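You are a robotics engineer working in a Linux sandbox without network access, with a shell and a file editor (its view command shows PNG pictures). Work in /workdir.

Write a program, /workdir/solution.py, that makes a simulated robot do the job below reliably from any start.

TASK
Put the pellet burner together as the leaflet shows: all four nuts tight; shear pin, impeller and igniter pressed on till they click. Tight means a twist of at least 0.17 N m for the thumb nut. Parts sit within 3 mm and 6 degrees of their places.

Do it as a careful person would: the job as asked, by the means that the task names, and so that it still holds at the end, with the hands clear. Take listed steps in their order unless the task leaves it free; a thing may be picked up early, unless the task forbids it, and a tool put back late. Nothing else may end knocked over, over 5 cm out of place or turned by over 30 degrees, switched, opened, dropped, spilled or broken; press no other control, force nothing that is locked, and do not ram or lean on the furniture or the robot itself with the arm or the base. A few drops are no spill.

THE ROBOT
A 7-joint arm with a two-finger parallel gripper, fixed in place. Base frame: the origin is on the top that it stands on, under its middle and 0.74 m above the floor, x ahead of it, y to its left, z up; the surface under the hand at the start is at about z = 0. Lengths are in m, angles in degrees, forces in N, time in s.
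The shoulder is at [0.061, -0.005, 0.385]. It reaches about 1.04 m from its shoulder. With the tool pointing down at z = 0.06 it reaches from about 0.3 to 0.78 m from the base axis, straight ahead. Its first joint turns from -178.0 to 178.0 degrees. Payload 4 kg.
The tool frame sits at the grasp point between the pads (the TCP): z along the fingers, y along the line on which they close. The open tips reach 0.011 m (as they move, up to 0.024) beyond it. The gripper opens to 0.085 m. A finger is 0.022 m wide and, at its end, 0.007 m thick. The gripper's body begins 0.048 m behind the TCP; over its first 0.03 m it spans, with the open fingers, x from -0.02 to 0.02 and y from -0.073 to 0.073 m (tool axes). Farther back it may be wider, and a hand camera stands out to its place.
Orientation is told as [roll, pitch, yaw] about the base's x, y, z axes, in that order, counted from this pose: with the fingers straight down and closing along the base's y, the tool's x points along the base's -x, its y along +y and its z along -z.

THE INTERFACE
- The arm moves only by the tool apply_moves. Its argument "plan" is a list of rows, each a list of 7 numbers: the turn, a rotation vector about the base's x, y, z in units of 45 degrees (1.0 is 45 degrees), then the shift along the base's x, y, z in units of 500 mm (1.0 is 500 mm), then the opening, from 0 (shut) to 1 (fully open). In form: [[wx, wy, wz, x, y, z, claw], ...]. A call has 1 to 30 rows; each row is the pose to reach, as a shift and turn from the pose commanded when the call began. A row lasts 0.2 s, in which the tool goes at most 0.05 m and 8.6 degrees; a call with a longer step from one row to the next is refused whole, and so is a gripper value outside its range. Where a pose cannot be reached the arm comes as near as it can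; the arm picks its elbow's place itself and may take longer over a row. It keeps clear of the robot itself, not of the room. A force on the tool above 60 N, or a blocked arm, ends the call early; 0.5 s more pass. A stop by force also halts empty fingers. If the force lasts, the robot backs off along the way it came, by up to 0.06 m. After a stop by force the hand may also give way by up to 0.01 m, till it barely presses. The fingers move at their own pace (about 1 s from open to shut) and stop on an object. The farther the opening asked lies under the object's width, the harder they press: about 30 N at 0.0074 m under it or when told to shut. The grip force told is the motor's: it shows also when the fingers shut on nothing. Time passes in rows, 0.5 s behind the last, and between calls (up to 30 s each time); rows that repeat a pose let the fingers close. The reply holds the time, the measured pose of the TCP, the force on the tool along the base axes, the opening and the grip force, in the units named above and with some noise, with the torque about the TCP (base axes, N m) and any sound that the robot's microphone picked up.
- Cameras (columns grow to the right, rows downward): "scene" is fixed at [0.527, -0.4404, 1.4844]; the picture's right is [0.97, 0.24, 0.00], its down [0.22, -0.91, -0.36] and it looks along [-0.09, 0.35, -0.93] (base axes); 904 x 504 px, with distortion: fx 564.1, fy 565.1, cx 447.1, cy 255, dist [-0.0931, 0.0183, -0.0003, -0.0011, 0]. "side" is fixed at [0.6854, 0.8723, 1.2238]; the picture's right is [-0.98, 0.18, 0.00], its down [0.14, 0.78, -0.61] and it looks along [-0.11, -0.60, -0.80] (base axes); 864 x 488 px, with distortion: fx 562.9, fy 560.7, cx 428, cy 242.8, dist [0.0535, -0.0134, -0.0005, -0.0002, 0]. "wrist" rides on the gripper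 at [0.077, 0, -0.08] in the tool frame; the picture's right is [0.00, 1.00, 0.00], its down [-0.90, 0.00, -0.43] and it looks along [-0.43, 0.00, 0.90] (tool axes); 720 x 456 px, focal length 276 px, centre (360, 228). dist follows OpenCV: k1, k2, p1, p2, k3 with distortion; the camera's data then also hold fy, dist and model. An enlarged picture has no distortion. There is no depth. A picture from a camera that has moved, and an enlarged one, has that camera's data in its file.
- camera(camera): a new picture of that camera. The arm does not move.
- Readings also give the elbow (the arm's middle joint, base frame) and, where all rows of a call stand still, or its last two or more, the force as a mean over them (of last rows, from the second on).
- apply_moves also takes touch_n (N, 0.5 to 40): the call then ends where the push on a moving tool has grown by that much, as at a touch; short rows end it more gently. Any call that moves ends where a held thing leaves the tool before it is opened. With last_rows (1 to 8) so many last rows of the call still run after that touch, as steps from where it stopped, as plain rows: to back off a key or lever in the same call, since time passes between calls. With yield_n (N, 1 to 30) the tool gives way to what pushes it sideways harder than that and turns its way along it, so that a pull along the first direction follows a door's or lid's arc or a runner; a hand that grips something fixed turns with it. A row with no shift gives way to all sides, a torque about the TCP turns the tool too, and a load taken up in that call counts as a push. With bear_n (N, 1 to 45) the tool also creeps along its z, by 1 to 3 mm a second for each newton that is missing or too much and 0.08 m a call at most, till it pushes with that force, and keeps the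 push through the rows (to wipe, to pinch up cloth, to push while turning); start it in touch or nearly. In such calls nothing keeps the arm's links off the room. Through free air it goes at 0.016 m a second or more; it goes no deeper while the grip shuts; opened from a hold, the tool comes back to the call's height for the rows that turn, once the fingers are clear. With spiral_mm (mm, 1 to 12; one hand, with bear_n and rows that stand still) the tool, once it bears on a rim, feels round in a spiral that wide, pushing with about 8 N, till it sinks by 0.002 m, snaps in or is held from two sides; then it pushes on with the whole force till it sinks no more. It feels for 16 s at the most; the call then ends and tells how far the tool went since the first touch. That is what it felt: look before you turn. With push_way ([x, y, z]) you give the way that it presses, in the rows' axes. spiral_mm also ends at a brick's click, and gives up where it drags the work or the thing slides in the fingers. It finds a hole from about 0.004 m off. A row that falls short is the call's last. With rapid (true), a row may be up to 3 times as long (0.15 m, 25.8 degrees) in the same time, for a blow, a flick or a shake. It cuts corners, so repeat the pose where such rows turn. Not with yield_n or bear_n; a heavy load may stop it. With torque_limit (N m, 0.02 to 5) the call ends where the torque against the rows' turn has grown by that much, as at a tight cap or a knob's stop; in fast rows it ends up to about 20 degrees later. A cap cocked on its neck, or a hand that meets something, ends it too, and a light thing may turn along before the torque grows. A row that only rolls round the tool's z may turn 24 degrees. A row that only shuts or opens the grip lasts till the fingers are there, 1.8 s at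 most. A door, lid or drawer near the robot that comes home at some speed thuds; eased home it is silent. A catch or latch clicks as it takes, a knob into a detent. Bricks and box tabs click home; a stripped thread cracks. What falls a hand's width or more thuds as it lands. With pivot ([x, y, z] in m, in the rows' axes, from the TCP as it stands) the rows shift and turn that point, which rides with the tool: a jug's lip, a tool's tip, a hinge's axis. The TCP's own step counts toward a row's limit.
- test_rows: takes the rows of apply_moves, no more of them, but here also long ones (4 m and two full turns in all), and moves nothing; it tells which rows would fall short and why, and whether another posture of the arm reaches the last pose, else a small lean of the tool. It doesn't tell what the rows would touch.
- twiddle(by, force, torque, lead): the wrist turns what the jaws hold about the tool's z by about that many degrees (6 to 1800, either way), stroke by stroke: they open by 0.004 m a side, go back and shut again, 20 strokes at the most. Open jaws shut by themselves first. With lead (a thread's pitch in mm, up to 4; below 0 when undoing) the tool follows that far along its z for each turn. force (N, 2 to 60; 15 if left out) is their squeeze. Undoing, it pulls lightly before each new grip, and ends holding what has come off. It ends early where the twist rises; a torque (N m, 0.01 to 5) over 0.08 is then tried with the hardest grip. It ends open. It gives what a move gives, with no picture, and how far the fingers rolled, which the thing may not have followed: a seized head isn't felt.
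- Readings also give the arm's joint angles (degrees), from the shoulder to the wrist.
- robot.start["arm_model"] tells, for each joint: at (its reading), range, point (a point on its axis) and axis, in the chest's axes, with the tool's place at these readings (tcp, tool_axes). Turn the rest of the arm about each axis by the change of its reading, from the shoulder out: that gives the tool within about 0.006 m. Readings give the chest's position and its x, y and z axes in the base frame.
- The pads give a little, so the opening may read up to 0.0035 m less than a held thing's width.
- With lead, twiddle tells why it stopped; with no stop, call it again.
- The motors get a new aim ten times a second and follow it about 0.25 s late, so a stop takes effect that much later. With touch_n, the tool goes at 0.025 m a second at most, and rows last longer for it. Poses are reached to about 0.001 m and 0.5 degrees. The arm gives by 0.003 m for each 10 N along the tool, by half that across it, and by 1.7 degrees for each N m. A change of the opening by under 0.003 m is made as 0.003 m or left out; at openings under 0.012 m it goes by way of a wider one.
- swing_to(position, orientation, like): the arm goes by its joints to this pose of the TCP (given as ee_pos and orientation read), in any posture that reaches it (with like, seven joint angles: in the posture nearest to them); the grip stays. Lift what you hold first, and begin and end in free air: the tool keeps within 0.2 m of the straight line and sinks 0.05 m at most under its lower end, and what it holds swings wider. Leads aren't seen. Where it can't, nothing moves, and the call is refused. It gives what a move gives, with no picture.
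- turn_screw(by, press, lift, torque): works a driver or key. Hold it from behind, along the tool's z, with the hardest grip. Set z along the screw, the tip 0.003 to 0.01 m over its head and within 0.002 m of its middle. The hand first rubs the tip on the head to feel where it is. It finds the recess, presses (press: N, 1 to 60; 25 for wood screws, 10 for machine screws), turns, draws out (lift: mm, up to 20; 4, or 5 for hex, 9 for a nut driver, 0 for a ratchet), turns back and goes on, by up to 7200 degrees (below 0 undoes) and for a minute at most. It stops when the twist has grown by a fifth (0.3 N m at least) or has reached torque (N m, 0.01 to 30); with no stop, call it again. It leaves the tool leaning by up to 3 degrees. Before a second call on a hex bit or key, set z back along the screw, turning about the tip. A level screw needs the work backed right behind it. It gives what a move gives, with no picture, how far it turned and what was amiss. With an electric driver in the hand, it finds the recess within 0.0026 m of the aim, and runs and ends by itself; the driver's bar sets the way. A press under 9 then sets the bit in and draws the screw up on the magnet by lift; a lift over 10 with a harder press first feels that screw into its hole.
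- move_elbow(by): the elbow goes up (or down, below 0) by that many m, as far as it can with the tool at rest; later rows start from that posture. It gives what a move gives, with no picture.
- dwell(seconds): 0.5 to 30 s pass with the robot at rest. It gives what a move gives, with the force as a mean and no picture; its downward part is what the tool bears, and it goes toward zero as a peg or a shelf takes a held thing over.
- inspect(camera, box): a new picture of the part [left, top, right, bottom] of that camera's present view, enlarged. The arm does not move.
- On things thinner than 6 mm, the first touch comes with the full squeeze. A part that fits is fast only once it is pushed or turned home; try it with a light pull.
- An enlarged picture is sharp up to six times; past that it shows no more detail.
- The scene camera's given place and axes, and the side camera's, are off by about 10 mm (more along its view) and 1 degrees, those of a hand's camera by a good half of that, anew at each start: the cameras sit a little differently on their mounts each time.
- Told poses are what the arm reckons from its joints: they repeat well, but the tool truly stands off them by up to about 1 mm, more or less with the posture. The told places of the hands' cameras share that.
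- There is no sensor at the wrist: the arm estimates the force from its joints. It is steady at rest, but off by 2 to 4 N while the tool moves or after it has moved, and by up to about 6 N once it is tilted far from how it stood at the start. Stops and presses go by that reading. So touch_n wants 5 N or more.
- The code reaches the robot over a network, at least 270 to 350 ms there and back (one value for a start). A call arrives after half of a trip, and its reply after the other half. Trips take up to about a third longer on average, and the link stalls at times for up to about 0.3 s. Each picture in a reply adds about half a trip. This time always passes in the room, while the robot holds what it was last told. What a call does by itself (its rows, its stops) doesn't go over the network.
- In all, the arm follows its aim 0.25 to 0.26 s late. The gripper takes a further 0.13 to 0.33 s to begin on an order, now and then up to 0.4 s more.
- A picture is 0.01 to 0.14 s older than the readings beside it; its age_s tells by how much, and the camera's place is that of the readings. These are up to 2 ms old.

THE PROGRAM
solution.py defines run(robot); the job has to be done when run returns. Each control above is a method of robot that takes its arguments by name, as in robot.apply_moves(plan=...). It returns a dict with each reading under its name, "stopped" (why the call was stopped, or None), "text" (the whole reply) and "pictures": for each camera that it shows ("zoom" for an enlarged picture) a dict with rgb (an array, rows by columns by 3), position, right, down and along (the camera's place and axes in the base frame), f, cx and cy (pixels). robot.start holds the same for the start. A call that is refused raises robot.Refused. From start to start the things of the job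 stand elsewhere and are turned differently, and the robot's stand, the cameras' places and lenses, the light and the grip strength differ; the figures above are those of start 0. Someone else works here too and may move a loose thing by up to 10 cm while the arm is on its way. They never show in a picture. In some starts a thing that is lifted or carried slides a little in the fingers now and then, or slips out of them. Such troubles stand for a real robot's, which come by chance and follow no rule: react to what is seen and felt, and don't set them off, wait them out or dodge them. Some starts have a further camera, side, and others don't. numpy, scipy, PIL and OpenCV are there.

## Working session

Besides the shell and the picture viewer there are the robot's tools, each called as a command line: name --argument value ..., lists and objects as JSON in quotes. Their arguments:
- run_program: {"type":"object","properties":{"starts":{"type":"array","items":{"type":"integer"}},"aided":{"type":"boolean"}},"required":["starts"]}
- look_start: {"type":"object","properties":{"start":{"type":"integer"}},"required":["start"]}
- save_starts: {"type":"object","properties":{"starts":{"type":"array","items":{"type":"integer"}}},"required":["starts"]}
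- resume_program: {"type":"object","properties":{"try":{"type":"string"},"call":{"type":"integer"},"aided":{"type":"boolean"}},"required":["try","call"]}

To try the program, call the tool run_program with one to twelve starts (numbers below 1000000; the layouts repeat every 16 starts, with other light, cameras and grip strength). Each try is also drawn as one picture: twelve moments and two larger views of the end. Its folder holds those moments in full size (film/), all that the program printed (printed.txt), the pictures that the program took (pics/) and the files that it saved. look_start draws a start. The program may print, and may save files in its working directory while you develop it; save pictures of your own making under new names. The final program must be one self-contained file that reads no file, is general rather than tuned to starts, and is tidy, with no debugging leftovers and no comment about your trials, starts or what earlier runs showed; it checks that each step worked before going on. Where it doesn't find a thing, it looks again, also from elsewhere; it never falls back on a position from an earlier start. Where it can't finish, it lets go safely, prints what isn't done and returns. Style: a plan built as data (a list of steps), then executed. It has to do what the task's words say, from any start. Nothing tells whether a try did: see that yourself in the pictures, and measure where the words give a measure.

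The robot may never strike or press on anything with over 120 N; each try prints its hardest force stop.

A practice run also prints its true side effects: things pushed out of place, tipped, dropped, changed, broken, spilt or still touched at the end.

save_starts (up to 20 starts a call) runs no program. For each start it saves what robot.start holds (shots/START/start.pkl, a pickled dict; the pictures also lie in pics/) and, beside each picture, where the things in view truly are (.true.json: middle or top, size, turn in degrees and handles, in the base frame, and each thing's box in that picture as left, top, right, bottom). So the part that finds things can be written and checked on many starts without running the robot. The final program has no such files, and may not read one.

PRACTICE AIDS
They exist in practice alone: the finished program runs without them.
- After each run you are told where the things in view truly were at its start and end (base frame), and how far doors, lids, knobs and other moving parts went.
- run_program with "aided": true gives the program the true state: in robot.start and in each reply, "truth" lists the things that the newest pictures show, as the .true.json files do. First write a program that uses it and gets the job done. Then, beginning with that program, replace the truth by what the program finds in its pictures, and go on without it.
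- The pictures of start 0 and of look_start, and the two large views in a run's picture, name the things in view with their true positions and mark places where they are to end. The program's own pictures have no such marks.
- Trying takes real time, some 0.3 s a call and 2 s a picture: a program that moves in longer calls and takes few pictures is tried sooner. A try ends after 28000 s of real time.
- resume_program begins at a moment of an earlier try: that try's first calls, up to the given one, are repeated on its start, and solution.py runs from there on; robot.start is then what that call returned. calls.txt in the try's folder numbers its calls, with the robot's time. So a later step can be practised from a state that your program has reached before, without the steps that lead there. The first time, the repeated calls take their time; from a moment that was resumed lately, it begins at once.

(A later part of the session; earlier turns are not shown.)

```bash
cd /workdir; cat src/i_fitter.py; cat src/j_plan.py
```

```text
# ---------------------------------------------------------------- taking and fitting parts

TOUCH = 6.0                # N
PRESSES = (18, 28, 38)     # N, tried in turn on a part that has to click
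CLICKS = ('click', 'snap')
HOVER = 8.0                # mm between a carried part and its seat's entry while it is lined up
TIGHT = 0.27               # N m
PITCH = 1.0                # mm
NUDGES = ((0, 0), (1, 0), (-1, 0), (0, 1), (0, -1), (0, 0), (1.8, 0), (-1.8, 0))     # mm aside, for tries at a seat


@dataclass
class Release:
    """How a part is let go: its turn in the seat, how many mm above it, and the opening."""
    turn: np.ndarray
    drop: float
    opening: float


class Fitter:
    """Carries out one step of the plan.  After a Trouble, fit goes on from wherever the part then is."""

    def __init__(self, scout, step):
        self.scout, self.hand, self.step, self.fitted = scout, scout.hand, step, None
        self.parkings = self.entries = self.fastenings = self.troubles = 0
        self.nudges = itertools.cycle(NUDGES)

    @property
    def bench(self):
        return self.hand.bench

    def fit(self):
        step = self.step
        waiting = [thing for thing in self.bench.named(step.part) if self.in_place(thing, step.tight)]
        if waiting and not self.hand.load and self.fastenings < 2:
            thing = waiting[0]
        else:
            self.take()
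            thing, self.fastenings = self.put_in(), 0
        self.check(thing, step.tight)
        if step.fasten:
            self.fastenings += 1
            getattr(self, step.fasten)(thing)
        thing.pose = shifted(self.seated_like(thing), (thing.pose - self.seat())[:3, 3] * [1, 1, 0])
        self.fitted, thing.seated = thing, inverse(self.bench.chassis) @ thing.pose

    def reopen(self):
        """Has the step gone through again: its part is looked at, and fitted anew if it has left its place."""
        self.fitted.seated, self.fitted = None, None

    # ---- the seat

    def seat(self):
        hosts = self.bench.named(self.step.host, fitted=True)
        host = hosts[0].pose if hosts else self.bench.chassis
        return pose(host[:3, 3], yaw=yaw_of(host)) @ self.step.seat

    def mouth(self):
        """The seat, moved sideways under the hole of the step's guide."""
        guides, seat = self.bench.named(self.step.guide, fitted=True), self.seat()
        return shifted(seat, (guides[0].pose - seat)[:3, 3] * [1, 1, 0]) if guides else seat

    def seated_like(self, thing):
        """The pose in the seat that is headed as the thing is now."""
        seat = min((self.seat() @ alike for alike in thing.kind.alike), key=lambda T: angle_between(T, thing.pose))
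        return turned(seat, turn_of(thing.pose @ inverse(seat)) * UP, seat[:3, 3])

    def height_of(self, thing):
        """How many mm the thing stands over its seat."""
        return (thing.pose - self.seat())[2, 3] / MM

    def in_place(self, thing, too_high):
        miss = (thing.pose - self.seat())[:3, 3] / MM
        miss[2] -= np.clip(miss[2], 0, too_high)
        seats = [self.seated_like(thing)] if thing.kind.period <= 60 else [self.seat() @ alike for alike in thing.kind.alike]
        return np.linalg.norm(miss) < 2.6 and min(angle_between(T, thing.pose) for T in seats) < (8 if too_high else 5)

    def sight_seat(self, views):
        """Measures the chassis and the parts that the seat is on from here."""
        bench = self.bench
        others = [thing.body for thing in bench.things]
        bench.place_chassis(refine(CHASSIS, bench.chassis, views, spread(2, 2, 1, 0.02, 0.02, 0.3), (3, 2, 1.2, 0.8, 0.8), others))
        for host in bench.named(self.step.host, fitted=True) + bench.named(self.step.guide, fitted=True):
            host.pose = refine(*host.body, views, spread(0.7, 0.7, 0.2, 0.1, 0.1, 1), (2, 1.2, 0.8, 0.6), bench.bodies([host]))

    def check(self, thing, too_high):
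        """Makes sure, by looking from here and if need be from elsewhere, that a part which has been let go is in place."""
        hand, model, guess = self.hand, thing.kind.model, self.seated_like(thing)
        lifts, others = np.arange(-2, 12, 0.7)[:, None] * MM * UP, self.bench.bodies([thing])
        for attempt in range(3):
            thing.pose = guess
            if attempt:
                hand.travel(hand.viewpoint(thing.middle, 0.22, attempt))
            view = hand.look(thing.corners, 0.012)
            scores = scan(model, guess, lifts, view, MM, model.radius / 25, others) - 8 * abs(lifts[:, 2] - 0.6 * too_high * MM)
            thing.pose = refine(model, shifted(guess, lifts[scores.argmax()]), [view], spread(0.7, 0.7, 1.5, 1, 1, 2),
                                (2.5, 1.8, 1.2, 0.8, 0.8), others)
            thing.score = match(model, thing.pose, [view], others)[0] / thing.kind.usual
            if thing.score > LIKELY and self.in_place(thing, too_high):
                return
        self.scout.follow_up(thing)
        raise Trouble(f'the {thing.kind.name} does not sit in its place')

    # ---- choosing a hold

    def hidden(self, thing, tool):
        """Whether other parts would stand between the camera and the way into the seat."""
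        entry = self.step.entry * MM * UP
        eye = apply(shifted(tool, entry + HOVER * MM * UP), WRIST_CAMERA[:3, 3])
        mouth = self.seat()[None, :3, 3] + entry + 3 * MM * UP
        return any(model.hides(apply(inverse(T), eye), apply(inverse(T), mouth))[0] for model, T in self.bench.bodies([thing]))

    def release_for(self, thing, hold, known):
        """The cost of fitting a thing that is held so, and how to let go of it; known keeps what was worked out."""
        seat, drops, best = self.seat(), self.step.drops, (np.inf, None)
        for drop, alike in itertools.product(drops, thing.kind.alike):
            tool, fall = shifted(seat, drop * MM * UP) @ alike @ hold.tool, 2 * drop / max(4, *drops)
            if fall < best[0] and -tool[2, 2] > STEEPEST:
                key = (tuple(np.round(tool[:3] * [300, 300, 300, 3000]).ravel()), hold.width)
                if key not in known:
                    cost, opening = set_cost(self.bench, thing, tool, hold.width)
                    known[key] = cost + 1.5 * (np.isfinite(cost) and self.hidden(thing, tool)), opening
                cost, opening = known[key]
                if cost + fall < best[0]:
                    best = (cost + fall, Release(alike, drop, opening))
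        return best

    def release(self):
        """How to let go of the load in its seat; None if it cannot be fitted as it is held."""
        return self.release_for(self.hand.load, self.hand.hold(), {})[1]

    def choose(self):
        """The part for this step, a hold on it and the opening to come with.  If no hold lets it be fitted well,
        the hold is one with which it can be laid down better.  None if there is no hold at all."""
        known, things = {}, self.bench.named(self.step.part)

        def to_seat(option):
            later = self.release_for(*option, known)[0]
            cost, opening = pick_cost(self.bench, *option) if np.isfinite(later) else (np.inf, None)
            return cost + later, opening

        def to_table(option):
            later = best_rest(option[0].kind, option[1])[0]
            cost, opening = pick_cost(self.bench, *option) if np.isfinite(later) else (np.inf, None)
            return cost + later, opening

        best = None
        for rolled in (False, True):
            if best is None or best[0] > 6:
                options = [(hold.cost, (thing, hold)) for thing in things for hold in possible_holds(thing, rolled)]
                best = cheapest(options, to_seat, best)
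                best = cheapest([(cost + 7 + 5 * self.parkings, option) for cost, option in options], to_table, best)
        return best and (*best[1], best[2])

    def fitting_holds(self, thing):
        """Some of the best holds with which the thing, lying as it does, could be fitted."""
        known, holds = {}, sorted(possible_holds(thing, False), key=lambda hold: hold.cost)
        good = (hold for hold in holds if self.release_for(thing, hold, known)[0] < 5)
        return list(itertools.islice(good, 0, 72 if thing.kind.period <= 60 else 12, 6 if thing.kind.period <= 60 else 1))

    # ---- taking

    def take(self):
        """Ends with the part in the hand, held so that it can be fitted."""
        hand = self.hand
        if hand.load and hand.holds() and self.entries < 2 and self.release() and hand.lift_off():
            return
        for _ in range(5):
            self.free_hand()
            if not self.bench.named(self.step.part):
                self.scout.survey(fallen=True)
            choice = self.choose()
            if choice is None:
                self.push_clear(self.bench.named(self.step.part)[0])
            else:
                self.fetch(*choice)
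                if self.release():
                    return
        raise Trouble(f'the {self.step.part} cannot be held so that it fits')

    def reach_in(self, hover, tool):
        hand = self.hand
        hand.go([hover, between(hover, tool, 0.25)])
        if not hand.follow([tool], step=0.005, touch_n=TOUCH):
            hand.go([hover])
            self.scout.look_round(tool[:3, 3])
            raise Trouble('the fingers met something on their way')

    def fetch(self, thing, hold, opening):
        hand, name = self.hand, thing.kind.name
        hand.travel(hover_over(thing, thing.pose @ hold.coming))
        hand.grip(opening)
        if self.scout.refit(thing, hand.look(thing.corners, 0.03), 12 * MM) < LIKELY:
            self.scout.find_again(thing)
            raise Trouble(f'the {name} was not where it had been')
        cost, opening = pick_cost(self.bench, thing, hold, 0.2 * MM)
        if not np.isfinite(cost):
            raise Trouble(f'the {name} needs another hold')
        if abs(opening - hand.opening) > MM:
            hand.grip(opening)
        tool = thing.pose @ hold.coming
        hover = hover_over(thing, tool)
        self.reach_in(hover, tool)
        miss = (inverse(hand.tool) @ tool)[:3, 3] * [1, 0, 1]
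        hand.load_width, self.entries = hold.width, 0
        hand.grip(0.0)
        if not hand.holds():
            hand.grip(opening)
            hand.go([hover])
            raise Trouble(f'the fingers did not close on the {name}')
        hand.load, hand.in_hand = thing, pose(miss) @ inverse(hold.tool)
        self.scout.in_stand.discard(name)
        if not hand.lift_off():
            raise Trouble(f'the {name} did not come up')
        self.gauge(hand.look(thing.corners, 0.015))

    def push_clear(self, thing):
        """Pushes a thing that cannot be held where it lies to a freer place."""
        hand = self.hand
        tool, shift = best_push(self.bench, thing)
        hand.travel(backed(tool, 0.08))
        hand.grip(0.0)
        self.reach_in(backed(tool, 0.08), tool)
        hand.follow([shifted(tool, shift)], step=0.005, touch_n=SNAG)
        thing.pose = shifted(thing.pose, (hand.tool - tool)[:3, 3] * [1, 1, 0] - 0.006 * unit(shift))
        back = shifted(hand.aim, -0.006 * unit(shift))
        hand.go([back, backed(back, 0.08)])
        hand.grip(0.06)
        self.scout.follow_up(thing)

    def gauge(self, view):
        """Measures how the load lies in the fingers, where it may have slid."""
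        hand, load = self.hand, self.hand.load
        model, axes, guess = load.kind.model, view.tool[:3, :3], view.tool @ hand.in_hand
        pads = apply(inverse(guess), view.tool[:3, 3] + 0.015 * axes[:, 2])
        shifts, slid = grid(0.012, 0, 0.012, step=MM) @ axes.T, guess
        for axis, angles in ((1, (5, 10, 16)), (0, (3, 6, 12, 18)), (2, (3, 6))):
            trials = []
            for angle in (0, *angles, *np.negative(angles)):
                T = turned(slid, angle * axes[:, axis], apply(slid, pads))
                scores = scan(model, T, shifts, view, MM, model.radius / 25, ()) - 4 * np.linalg.norm(shifts, axis=1)
                trials.append((scores.max() - abs(angle) / 400, shifted(T, shifts[scores.argmax()])))
            slid = max(trials, key=lambda trial: trial[0])[1]
        others = self.bench.bodies([load])
        fits = [refine(model, T, [view], stray, (2.5, 1.8, 1.2, 0.8, 0.6, 0.6), others, axes, pivot=pads)
                for T, stray in ((guess, spread(1, 0.5, 0.4, 0.7, 1.2, 1)), (slid, spread(4, 1, 4, 2, 6, 2)))]
        scores = [match(model, T, [view], others)[0] / load.kind.usual for T in fits]
        best = int(scores[1] > scores[0] + 0.08)
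        if scores[best] < 0.4:
            raise Trouble(f'the {load.kind.name} is not seen in the fingers')
        hand.in_hand, load.pose = inverse(view.tool) @ fits[best], fits[best]

    # ---- letting go

    def sink(self, by, force=TOUCH):
        """Lowers the load by that many mm, or until it bears."""
        hand = self.hand
        hand.follow([shifted(hand.aim, -by * MM * UP)], step=0.003, touch_n=force)
        if not hand.holds():
            raise Trouble(f'the {hand.load.kind.name} has left the fingers')

    def let_go(self, opening, back=0.02):
        hand, thing = self.hand, self.hand.load
        hand.load = None
        hand.grip(opening)
        hand.go([backed(hand.aim, back)], step=0.015)
        return thing

    def lay_aside(self):
        """Lays the load on a free place of the table, as nearly upright as its hold allows."""
        hand, load, hold = self.hand, self.hand.load, self.hand.hold()
        _, rest, stays = best_rest(load.kind, hold)
        if rest is None:
            rest = shifted(load.pose, -load.middle * [1, 1, 0] - load.corners[:, 2].min() * UP)
        load.pose = pose(load.middle * [1, 1, 0]) @ rest
        place, opening = parking_place(self.bench, load, hold, rest, self.fitting_holds(load) if stays else [])
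        hand.travel(shifted(place, 0.025 * UP) @ hold.tool)
        self.sink(28)
        self.parkings += 1
        self.scout.follow_up(self.let_go(opening, 0.05))

    def free_hand(self):
        """Gets rid of what the hand still holds, or finds what it has lost."""
        hand = self.hand
        if hand.load and hand.holds() and hand.lift_off():
            self.lay_aside()
        elif hand.load:
            self.scout.follow_up(self.let_go(min(hand.load_width + 0.01, FULL_OPENING), 0.04))

    # ---- putting in

    def line_up(self):
        """Brings the load over the mouth of its seat, and tells how to let go of it."""
        hand, load = self.hand, self.hand.load
        for _ in range(4):
            release = self.release()
            if release is None:
                raise Trouble(f'the {load.kind.name} cannot be fitted as it is held')
            above = at_mm(0, 0, self.step.entry + HOVER) @ release.turn
            hand.travel(self.mouth() @ above @ inverse(hand.in_hand), touch_n=TOUCH + 3)
            close = hand.look(np.vstack([load.corners, load.corners - HOVER * MM * UP]), 0.008)
            self.gauge(close)
            self.sight_seat([close, hand.look()])
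            wanted = self.mouth() @ above
            if apart(wanted, load.pose) < 2.5 * MM and angle_between(wanted, load.pose) < 2.5:
                return release
        raise Trouble(f'the {load.kind.name} does not come into line')

    def enter(self, release):
        """Lowers the load through the mouth into its seat; False if it is held up on the way."""
        hand, step, load = self.hand, self.step, self.hand.load
        nudge = pose(yaw=yaw_of(hand.tool @ WRIST_CAMERA) + 90)[:3, :2] @ next(self.nudges) * MM
        above = at_mm(0, 0, max(step.entry, release.drop) + 2.5) @ release.turn
        tool = shifted(self.mouth() @ above, nudge) @ inverse(hand.in_hand)
        hand.go([tool])
        hand.settle(tool)
        if step.guide:
            self.sink(self.height_of(load) - step.entry / 2)
            if self.height_of(load) > step.entry / 2 + 3:
                return False
            hand.go([shifted(hand.aim, 0.7 * (self.seat() - self.mouth())[:3, 3])])
        self.sink(self.height_of(load) - (release.drop or -2.5), step.push)
        return self.height_of(load) <= release.drop + step.tight + 2

    def put_in(self):
        """Lowers the load into its seat as far as it goes freely, and lets go of it."""
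        hand, step = self.hand, self.step
        self.entries += 1
        for _ in range(4):
            release, hand.told = self.line_up(), ''
            if self.enter(release):
                return self.let_go(release.opening)
            hand.go([shifted(hand.aim, (step.entry + HOVER - self.height_of(hand.load)) * MM * UP)], step=0.01)
        raise Trouble(f'the {step.part} does not go in')

    # ---- making fast

    def press_home(self, thing):
        """Presses on the part's top with the shut fingers until it clicks."""
        hand, bench = self.hand, self.bench
        if hand.was_told(*CLICKS):
            return
        height = self.height_of(thing)
        poses = fingertip_poses(bench, apply(thing.pose, thing.kind.model.high * UP))
        best = cheapest([(cost + angle_between(T, hand.aim) / 200, T) for cost, T in poses],
                        lambda T: (0 if bench.hand_gap(shifted(T, -(height + 1) * MM * UP), 0, [thing]) > 3 * MM else np.inf, None))
        if best is None:
            raise Trouble(f'there is no room to press the {thing.kind.name}')
        tool = best[1]
        hand.go([backed(hand.aim, 0.015)])
        hand.travel(shifted(tool, 0.008 * UP))
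        hand.grip(0.0)
        for force in PRESSES:
            if not hand.was_told(*CLICKS):
                hand.follow([shifted(tool, -(height + 3 + 0.35 * force) * MM * UP)], step=0.0015, touch_n=force)
        hand.go([shifted(tool, 0.015 * UP)])
        hand.grip(0.035)
        if not hand.was_told(*CLICKS):
            raise Trouble(f'the {thing.kind.name} does not click')

    def screw_down(self, nut):
        """Turns the nut down its stud, stroke by stroke, until two strokes in a row end at the full twist."""
        hand, stroke = self.hand, best_stroke(self.bench, nut)
        width, angle = nut.kind.grips[0].width * MM, 15 * (len(stroke) - 1)
        height, sunk, stops = self.height_of(nut), 0.0, 0
        hand.travel(backed(stroke[0], 0.03))
        hand.grip(width + STROKE_PLAY)
        self.reach_in(backed(stroke[0], 0.03), stroke[0])
        while stops < 2 and sunk < height + 3:
            poses = [shifted(T, -min(sunk, height + 0.5) * MM * UP) for T in stroke]
            if angle_between(hand.aim, poses[0]) > 2:
                hand.go(poses[int(angle_between(hand.aim, poses[0]) / 15 + 0.5)::-1], angle=self.pace(stroke))
            hand.grip(0.0)
            near = sunk > height - 1.2
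            whole = hand.follow(poses[1:], angle=4 if near else self.pace(stroke), torque_limit=TIGHT)
            turned_by = angle_between(hand.tool, poses[0])
            stops = 0 if whole else stops + 1 if turned_by < 40 else 1
            sunk += PITCH * turned_by / 360
            hand.grip(width + STROKE_PLAY)
        hand.go([backed(hand.aim, 0.025)])
        nut.pose = shifted(nut.pose, -min(sunk, height) * MM * UP)
        if stops < 2:
            raise Trouble('the nut does not come tight')
        if sunk < height - 1.5:
            self.check(nut, 0)

    @staticmethod
    def pace(stroke):
        return 22 if tool_tilt(stroke[0]) < 1 else 8
# ---------------------------------------------------------------- the plan

@dataclass
class Step:
    part: str
    seat: np.ndarray        # on the host, or else on the chassis
    entry: float            # mm over the seat at which the part first meets something
    host: str = None
    guide: str = None       # a part whose hole it passes on its way to the seat
    covers: tuple = ()      # the parts that it keeps in their places
    fasten: str = None      # the method of Fitter that makes it fast
    tight: float = 0.0      # mm over the seat at which it may stand until then
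    drops: tuple = (0,)     # mm over the seat at which it may be let go
    push: float = TOUCH     # N with which it is lowered into the seat


PLAN = [
    Step('fan', at_mm(*FAN_AT, 0), 46),
    Step('pot', at_mm(*POT_AT, -45), 45),
    Step('guard', at_mm(*FAN_AT, 25), 21, covers=('fan',)),
    *(Step('nut', at_mm(*at, 33), 13, covers=('guard',), fasten='screw_down', tight=6.5) for at in FAN_STUDS),
    *(Step('nut', at_mm(*at, 3), 14.2, covers=('pot',), fasten='screw_down', tight=6.5) for at in POT_STUDS),
    Step('bearing', at_mm(-63.7, AXIS, 0), 7),
    Step('motor', at_mm(-145.6, AXIS, 0), 16.1),
    Step('auger', at_mm(43.1, 0, 18.4), 17, 'motor', covers=('bearing', 'motor'), drops=(0, 4, 6, 8, 10, 12, 14)),
    Step('pin', at_mm(43.1, 0, 6.5), 17.8, 'motor', 'auger', covers=('auger',), fasten='press_home', tight=2.5, push=9),
    Step('impeller', at_mm(0, 6, 62.5), 12.1, 'motor', fasten='press_home', tight=3),
    Step('cover', at_mm(12, AXIS, 0), 32),
    Step('igniter', at_mm(*IGNITER_AT, -48), 48, fasten='press_home', tight=8),
    Step('spreader', at_mm(0, 0, 50.8), 8.5, 'pot'),
    Step('funnel', at_mm(-34.2, 0, 39), 8, 'cover', covers=('cover',)),
]
ATTEMPTS = 14


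def left_to_do(fitters):
    return [fitter for fitter in fitters if not fitter.fitted]


def review(fitters):
    """Reopens the steps whose parts nothing keeps in place, as these may have been knocked since."""
    done = [fitter for fitter in fitters if fitter.fitted]
    covered = {part for fitter in done for part in fitter.step.covers}
    for fitter in done:
        if not fitter.step.fasten and fitter.step.part not in covered:
            fitter.reopen()


def carry_out(hand, fitters):
    while left_to_do(fitters):
        fitter = left_to_do(fitters)[0]
        try:
            if hand.load and not hand.holds():
                fitter.free_hand()
                review(fitters)
            else:
                fitter.fit()
        except Trouble as trouble:
            print(f'{fitter.step.part}: {trouble}')
            fitter.troubles += 1
            if fitter.troubles >= ATTEMPTS:
                raise Trouble(f'the {fitter.step.part} could not be fitted')


def withdraw(hand, fitter):
    """Lays down what is held and takes the hand up and clear."""
    with contextlib.suppress(Trouble):
        if hand.load and hand.holds():
            fitter.free_hand()
    with contextlib.suppress(Trouble):
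        if hand.load:
            fitter.let_go(min(hand.load_width + 0.01, FULL_OPENING))
        hand.go([raised(hand.aim, hand.aim[2, 3] + 0.06), hand.kinematics.within_reach(raised(hand.aim, 0.3))])


def run(robot):
    hand = Hand(robot)
    scout = Scout(hand)
    fitters = [Fitter(scout, step) for step in PLAN]
    try:
        scout.set_up()
        scout.survey()
        carry_out(hand, fitters)
        review(fitters)
        carry_out(hand, fitters)
        print('The burner is put together.')
    except Trouble as trouble:
        print(f'Stopped, as {trouble}. Not fitted: {", ".join(fitter.step.part for fitter in left_to_do(fitters))}.')
    withdraw(hand, (left_to_do(fitters) or fitters)[0])
```

```bash
cd /workdir; cat dev/z_log.py; cat dev/z_which.py; cat dev/z_mix.py; cat dev/z_short.py; cat dev/lg.sh; cat dev/plan.py; cat dev/refit_test.py; cat dev/build.sh
```

```text
import resource, time, traceback, pickle
np.set_printoptions(precision=2, suppress=True, linewidth=200)
_LOG = open('log.txt', 'w')
_NAMES = {'fire pot': 'pot', 'flame spreader': 'spreader', 'combustion fan': 'fan', 'fan guard': 'guard', 'auger motor': 'motor', 'nylon bearing': 'bearing', 'auger': 'auger', 'auger cover': 'cover', 'pellet funnel': 'funnel', 'thumb nut': 'nut', 'cooling impeller': 'impeller', 'igniter rod': 'igniter', 'shear pin': 'pin'}
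_S = dict(n=0, pic=0, truth=[], t=0)
def log(*a):
    print(f"[{_S['n']} {_S['t']:.0f}s]", *a, file=_LOG, flush=True)
def _show(T):
    r = turn_of(pose(yaw=-yaw_of(T)) @ T)
    return f"({T[0,3]*1e3:.1f} {T[1,3]*1e3:.1f} {T[2,3]*1e3:.1f} | {np.round(r[:2] if abs(r[2]) < 0.1 else r, 1)} {yaw_of(T):.1f})"
def _diff(A, B): return f"d{(A[:3,3]-B[:3,3])*1e3} r{turn_of(A@inverse(B))}"
def _vs(thing):
    c = [t for t in _S['truth'] if _NAMES.get(t['name']) == thing.kind.name]
    if not c: return ''
    t = min(c, key=lambda t: np.linalg.norm(thing.middle - t['centre']))
    return f"vs-truth {(thing.middle - t['centre'])*1e3} yaw {wrap(yaw_of(thing.pose)-t['yaw'], thing.kind.period or 1):.0f} tilt {t['tilt']}"
class _Robot:
    def __init__(s, r): s.r, s.start, s.Refused = r, r.start, r.Refused
    def __getattr__(s, name):
        def f(**kw):
            _S['n'] += 1
            try: rep = getattr(s.r, name)(**kw)
            except s.Refused as e:
                _S['n'] -= 1; log('REFUSED', name, str(e)[:300]); raise
            if rep.get('truth'): _S['truth'] = rep['truth']['things'] if isinstance(rep['truth'], dict) else rep['truth']
            if 't' in rep: _S['t'] = rep['t']
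            if 'ee_pos' in rep:
                opts = {k: v for k, v in kw.items() if k not in ('plan', 'position', 'orientation', 'like')}
                extra = [l for l in rep['text'].split('\n') if l.split(':')[0] not in ('t', 'ee_pos', 'orientation', 'force', 'moment', 'grip_width', 'grip_force', 'joint angles', 'elbow', 'chest position', 'chest axes', 'truth', "joints allow a turn about the tool's z of") and l.strip()]
                log('   .', name, len(kw.get('plan', [])) or '', opts or '', 'p', (np.array(rep['ee_pos']) * 1e3).round(1), 'F', np.round(rep['force'], 0), 'Mz %.2f' % rep['moment'][2], 'w %.1f' % (rep['grip_width'] * 1e3), 'g %.0f' % rep['grip_force'], 'q', np.round(rep['joint angles']).astype(int), 'STOP' if rep['stopped'] else '', ' | '.join(extra).replace('; the commanded pose now lies on the row\'s line, as far along as the tool got', '').replace('the force on the tool changed by as much as was asked', 'touch')[:600])
            return rep
        return f
def _wrap(cls, name, after=None, before=None):
    old = getattr(cls, name)
    def new(self, *a, **k):
        t0 = time.process_time()
        b = before(self, *a, **k) if before else None
        try: r = old(self, *a, **k)
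        except Trouble as e:
            raise
        if after: log(name, after(self, r, b, *a, **k), '' if time.process_time() - t0 < 2 else 'cpu %.0f' % (time.process_time() - t0))
        return r
    setattr(cls, name, new)
_wrap(Scout, 'set_up', lambda s, r, b: f"{_show(s.bench.chassis)} mount {s.hand.mount[:3,3]*1e3} {turn_of(s.hand.mount)}")
_wrap(Scout, 'survey', lambda s, r, b, *a: f"stations {len(s.stations)} " + ' '.join(f"{t.kind.name}:{t.score:.2f}" for t in s.bench.things))
_wrap(Scout, 'look_round', lambda s, r, b, t: str(t*1e3))
_wrap(Scout, 'refit', lambda s, r, b, t, *a: f"{t.kind.name} {r:.2f} {_show(t.pose)} {_diff(t.pose, b)} {_vs(t)}", lambda s, t, *a: t.pose)
_wrap(Fitter, 'choose', lambda s, r, b: f"== {s.step.part} " + (f"hold {_show(r[1].coming @ inverse(pose(rotation=FINGERS_DOWN)))} w {r[1].width*1e3:.0f} cost {r[1].cost:.1f} open {r[2]*1e3:.0f}" if r else 'NONE'))
_wrap(Fitter, 'gauge', lambda s, r, b, v: f"{_diff(s.hand.in_hand, b)} m {np.round(match(*s.hand.load.body, [v], s.bench.bodies([s.hand.load])), 2)} {_vs(s.hand.load)}", lambda s, v: s.hand.in_hand)
_wrap(Fitter, 'sight_seat', lambda s, r, b, v: f"{_diff(s.seat(), b)} mouth {(s.mouth()-s.seat())[:2,3]*1e3} m {np.round(match(CHASSIS, s.bench.chassis, v, [t.body for t in s.bench.things]), 2)}", lambda s, v: s.seat())
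_wrap(Fitter, 'sink', lambda s, r, b, by, *a: f"by {by:.1f} -> {s.height_of(s.hand.load):.1f} off {(s.hand.load.pose - s.seat())[:2,3]*1e3}")
_wrap(Fitter, 'check', lambda s, r, b, t, th: f"sits {t.kind.name} {t.score:.2f} {_show(inverse(s.bench.chassis) @ t.pose)} {_diff(t.pose, s.seated_like(t))} {_vs(t)}")
_wrap(Fitter, 'push_clear', lambda s, r, b, t: '')
def _snap(s):
    h = s.hand
    if h.load: return
    d = dict(chassis=h.bench.chassis, leaflet=h.bench.leaflet, things=[(t.kind.name, t.pose, t.seated) for t in h.bench.things], mount=h.mount, offset=h.offset,
             in_stand=s.scout.in_stand, kin=dict(h.kinematics.__dict__), opening=h.opening)
    pickle.dump(d, open(f"snap_{_S['n']}.pkl", 'wb')); log('FIT', s.step.part, 'snap', _S['n'])
_wrap(Fitter, 'fit', None, _snap)
_wrap(Fitter, 'screw_down', lambda s, r, b, t: _vs(t))
_wrap(Fitter, 'press_home', lambda s, r, b, t: '')
_wrap(Fitter, 'lay_aside', lambda s, r, b: '')
print = lambda *a, _p=print, **k: _p(*a, **k) if k else (_p(*a), log('PRINT', *a))
_run = run
def run(robot):
    try: _run(_Robot(robot))
    except Exception:
        log(traceback.format_exc()); print(traceback.format_exc()[-600:])
    log('END rss', resource.getrusage(0).ru_maxrss // 1000, 'cpu', int(time.process_time()))
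import os, glob
def _start_no(robot):
    for f in glob.glob('/workdir/shots/*/start.pkl'):
        s = pickle.load(open(f, 'rb'))
        if np.allclose(s['ee_pos'], robot.start['ee_pos'], atol=2e-4): return int(f.split('/')[-2])
_run2 = run
def run(robot):
    k = _start_no(robot); log('START', k, os.getcwd())
    PLAN[:] = _plan_for(k)
    _run2(robot)
def _plan_for(k):
    if k in (1, 4): return [s for s in PLAN if s.part in ('fan', 'pot', 'guard', 'nut')]
    return [s for s in PLAN if s.part in ('bearing', 'motor', 'auger', 'pin', 'impeller')]
PLAN = [s for s in PLAN if s.part not in ('nut', 'fan', 'guard')]
#!/bin/bash
# lg.sh run start [grep -v pattern]: the log without the call lines
grep -v '^\[[0-9]* [0-9]*s\]    \. ' /workdir/runs/$1_start$2/log.txt | cut -c1-${3:-190}
from lib import *
from det import NAMES
NAMES=dict(NAMES,**{'igniter rod':'igniter','shear pin':'pin'})
CAL=pickle.load(open('/workdir/dev/cal.pkl','rb')); DET={r[0]:r for r in pickle.load(open('/workdir/dev/det.pkl','rb'))}
class FakeHand: pass
def world(k):
    st=pickle.load(open(f'/workdir/shots/{k}/start.pkl','rb'))
    kin=Kinematics(st); b=Bench(kin,CAL[k][0])
    b.leaflet=DET[k][1] if k in DET else b.chassis@at_mm(0,220,-60)
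    for t in truth(k):
        if t['name'] not in NAMES: continue
        K=KINDS[NAMES[t['name']]]; T=pose(yaw=t['yaw']); T=shifted(T,t['centre']-apply(T,K.model.middle))
        if K.name not in('auger','pin','igniter'): T[2,3]=0
        if any(o.kind is K and apart(o.pose,T)<0.01 for o in b.things): continue
        b.things.append(Thing(K,T))
    ig=b.named('igniter')[0].pose
    b.things.append(Thing(KINDS['stand'],ig@inverse(IN_STAND['igniter'])))
    if k in DET:
        c=[(s,T) for s,n,T,v in DET[k][2] if n=='rest']
        if c: b.things.append(Thing(KINDS['rest'],max(c,key=lambda x:x[0])[1]))
    b.things.append(Thing(KINDS['mug'],b.chassis@at_mm(-525,350,-60)))
    h=FakeHand(); h.bench=b; h.kinematics=kin; h.hand=h
    return b,h
def desc(h): 
    return f"t{tool_tilt(h.tool):.0f}"+("P" if abs(h.width-0.026)<1e-4 else "")+(f"r{angle_between(h.tool,h.coming):.0f}" if angle_between(h.tool,h.coming)>1 else '')
def do(b,f):
    s=''; step=f.step
    for _ in range(5):
        c=f.choose()
        if c is None:
            th=b.named(step.part)[0]
            try: tool,shift=best_push(b,th)
            except Trouble: return s+'NONE',None
            th.pose=shifted(th.pose,shift-0.006*unit(shift)); s+='PUSH>'; continue
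        th,h,op=c
        c,rel=f.release_for(th,h,{})
        s+=desc(h)+(f"o{(op-h.width)*500:.0f}" if op-h.width<0.013 else '')
        if rel: 
            th.pose=f.seat()@rel.turn
            if step.part=='nut':
                th.pose=shifted(th.pose,6*MM*UP)
                try: st=best_stroke(b,th); s+=f"s{15*(len(st)-1)}l{tool_tilt(st[0]):.0f}"
                except Trouble: s+='NOSTROKE'
                th.pose=shifted(th.pose,-6*MM*UP)
            th.seated=inverse(b.chassis)@th.pose
            return s+(f"d{rel.drop}" if rel.drop else '')+(f"c{c:.0f}" if c>1.5 else ''),th
        _,rest,stays=best_rest(th.kind,h); th.pose=pose(th.middle*[1,1,0])@rest
        th.pose,_=parking_place(b,th,h,rest,f.fitting_holds(th) if stays else []); s+=f'>PARK{tilt_of(rest):.0f}>'; f.parkings+=1
        if not stays:
            r=min(th.kind.rests,key=lambda r:abs(tilt_of(r)-tilt_of(th.pose))); ax=unit(np.cross(UP,th.pose[:3,2]))
            T=turned(th.pose,ax*(tilt_of(r)-tilt_of(th.pose)),th.middle); th.pose=T; th.pose=shifted(T,-th.corners[:,2].min()*UP)
    return s+'LOOP',None
def one(k,prep=None):
    b,h=world(k); out=[]; t0=time.time()
    for step in PLAN:
        f=Fitter(h,step)
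        if not b.named(step.part): continue
        if prep: prep(b,step)
        s,th=do(b,f)
        if th is None and b.named(step.part):
            th=b.named(step.part)[0]; th.pose=f.seat(); th.seated=inverse(b.chassis)@th.pose
        out.append(step.part[:3]+':'+s)
    return f"{k} {time.time()-t0:.0f}s "+' '.join(out)
if __name__=='__main__':
    from multiprocessing import Pool
    for r in Pool(2).imap(one,list(map(int,sys.argv[1:])) or range(16)): print(r,flush=True)
from joint import *
class H: pass
def scout_for(ch):
    h=H(); h.kinematics=None; s=Scout(h); s.bench=Bench(None,ch); s.in_stand=set(); return s
def one(a):
    name,run=a; out=[]
    for v,T,tag,ch,tr in collect(name,[run],0.5,True):
        if 'sits' in tag or not tr: continue
        if name=='pin' and tr[2]<20: continue
        s=scout_for(ch); th=Thing(KINDS[name],T); t0=time.process_time()
        e0=th.middle-tr[0]
        sc=s.refit(th,v,12*MM); e=th.middle-tr[0]
        out.append(f"{tag:24s} before {np.linalg.norm(e0)*1e3:5.1f} yaw {wrap(yaw_of(T)-tr[1]):5.0f} after {np.linalg.norm(e)*1e3:5.1f} {np.round(e*1e3,1)} yaw {wrap(yaw_of(th.pose)-tr[1]):5.0f} tilt {tilt_of(th.pose):4.0f}/{tr[2]:.0f} score {sc:.2f} cpu {time.process_time()-t0:.1f}")
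    return out
if __name__=='__main__':
    from multiprocessing import Pool
    runs=[os.path.basename(d) for d in sorted(glob.glob('/workdir/runs/'+(sys.argv[2] if len(sys.argv)>2 else '01[2-9]*')))]
    for o in Pool(2).imap(one,[(sys.argv[1],r) for r in runs]):
        for l in o: print(l,flush=True)
#!/bin/bash
# usage: build.sh [extra dev file ...]   concatenates src/[a-y]_*.py (+ extras) into solution.py
cd /workdir
python - "$@" <<'PY'
import glob,sys
files=sorted(glob.glob('src/[a-y]_*.py'))+sys.argv[1:]
open('solution.py','w').write('\n\n\n'.join(open(f).read().strip('\n') for f in files)+'\n')
PY
python -m py_compile solution.py && wc -l solution.py
```

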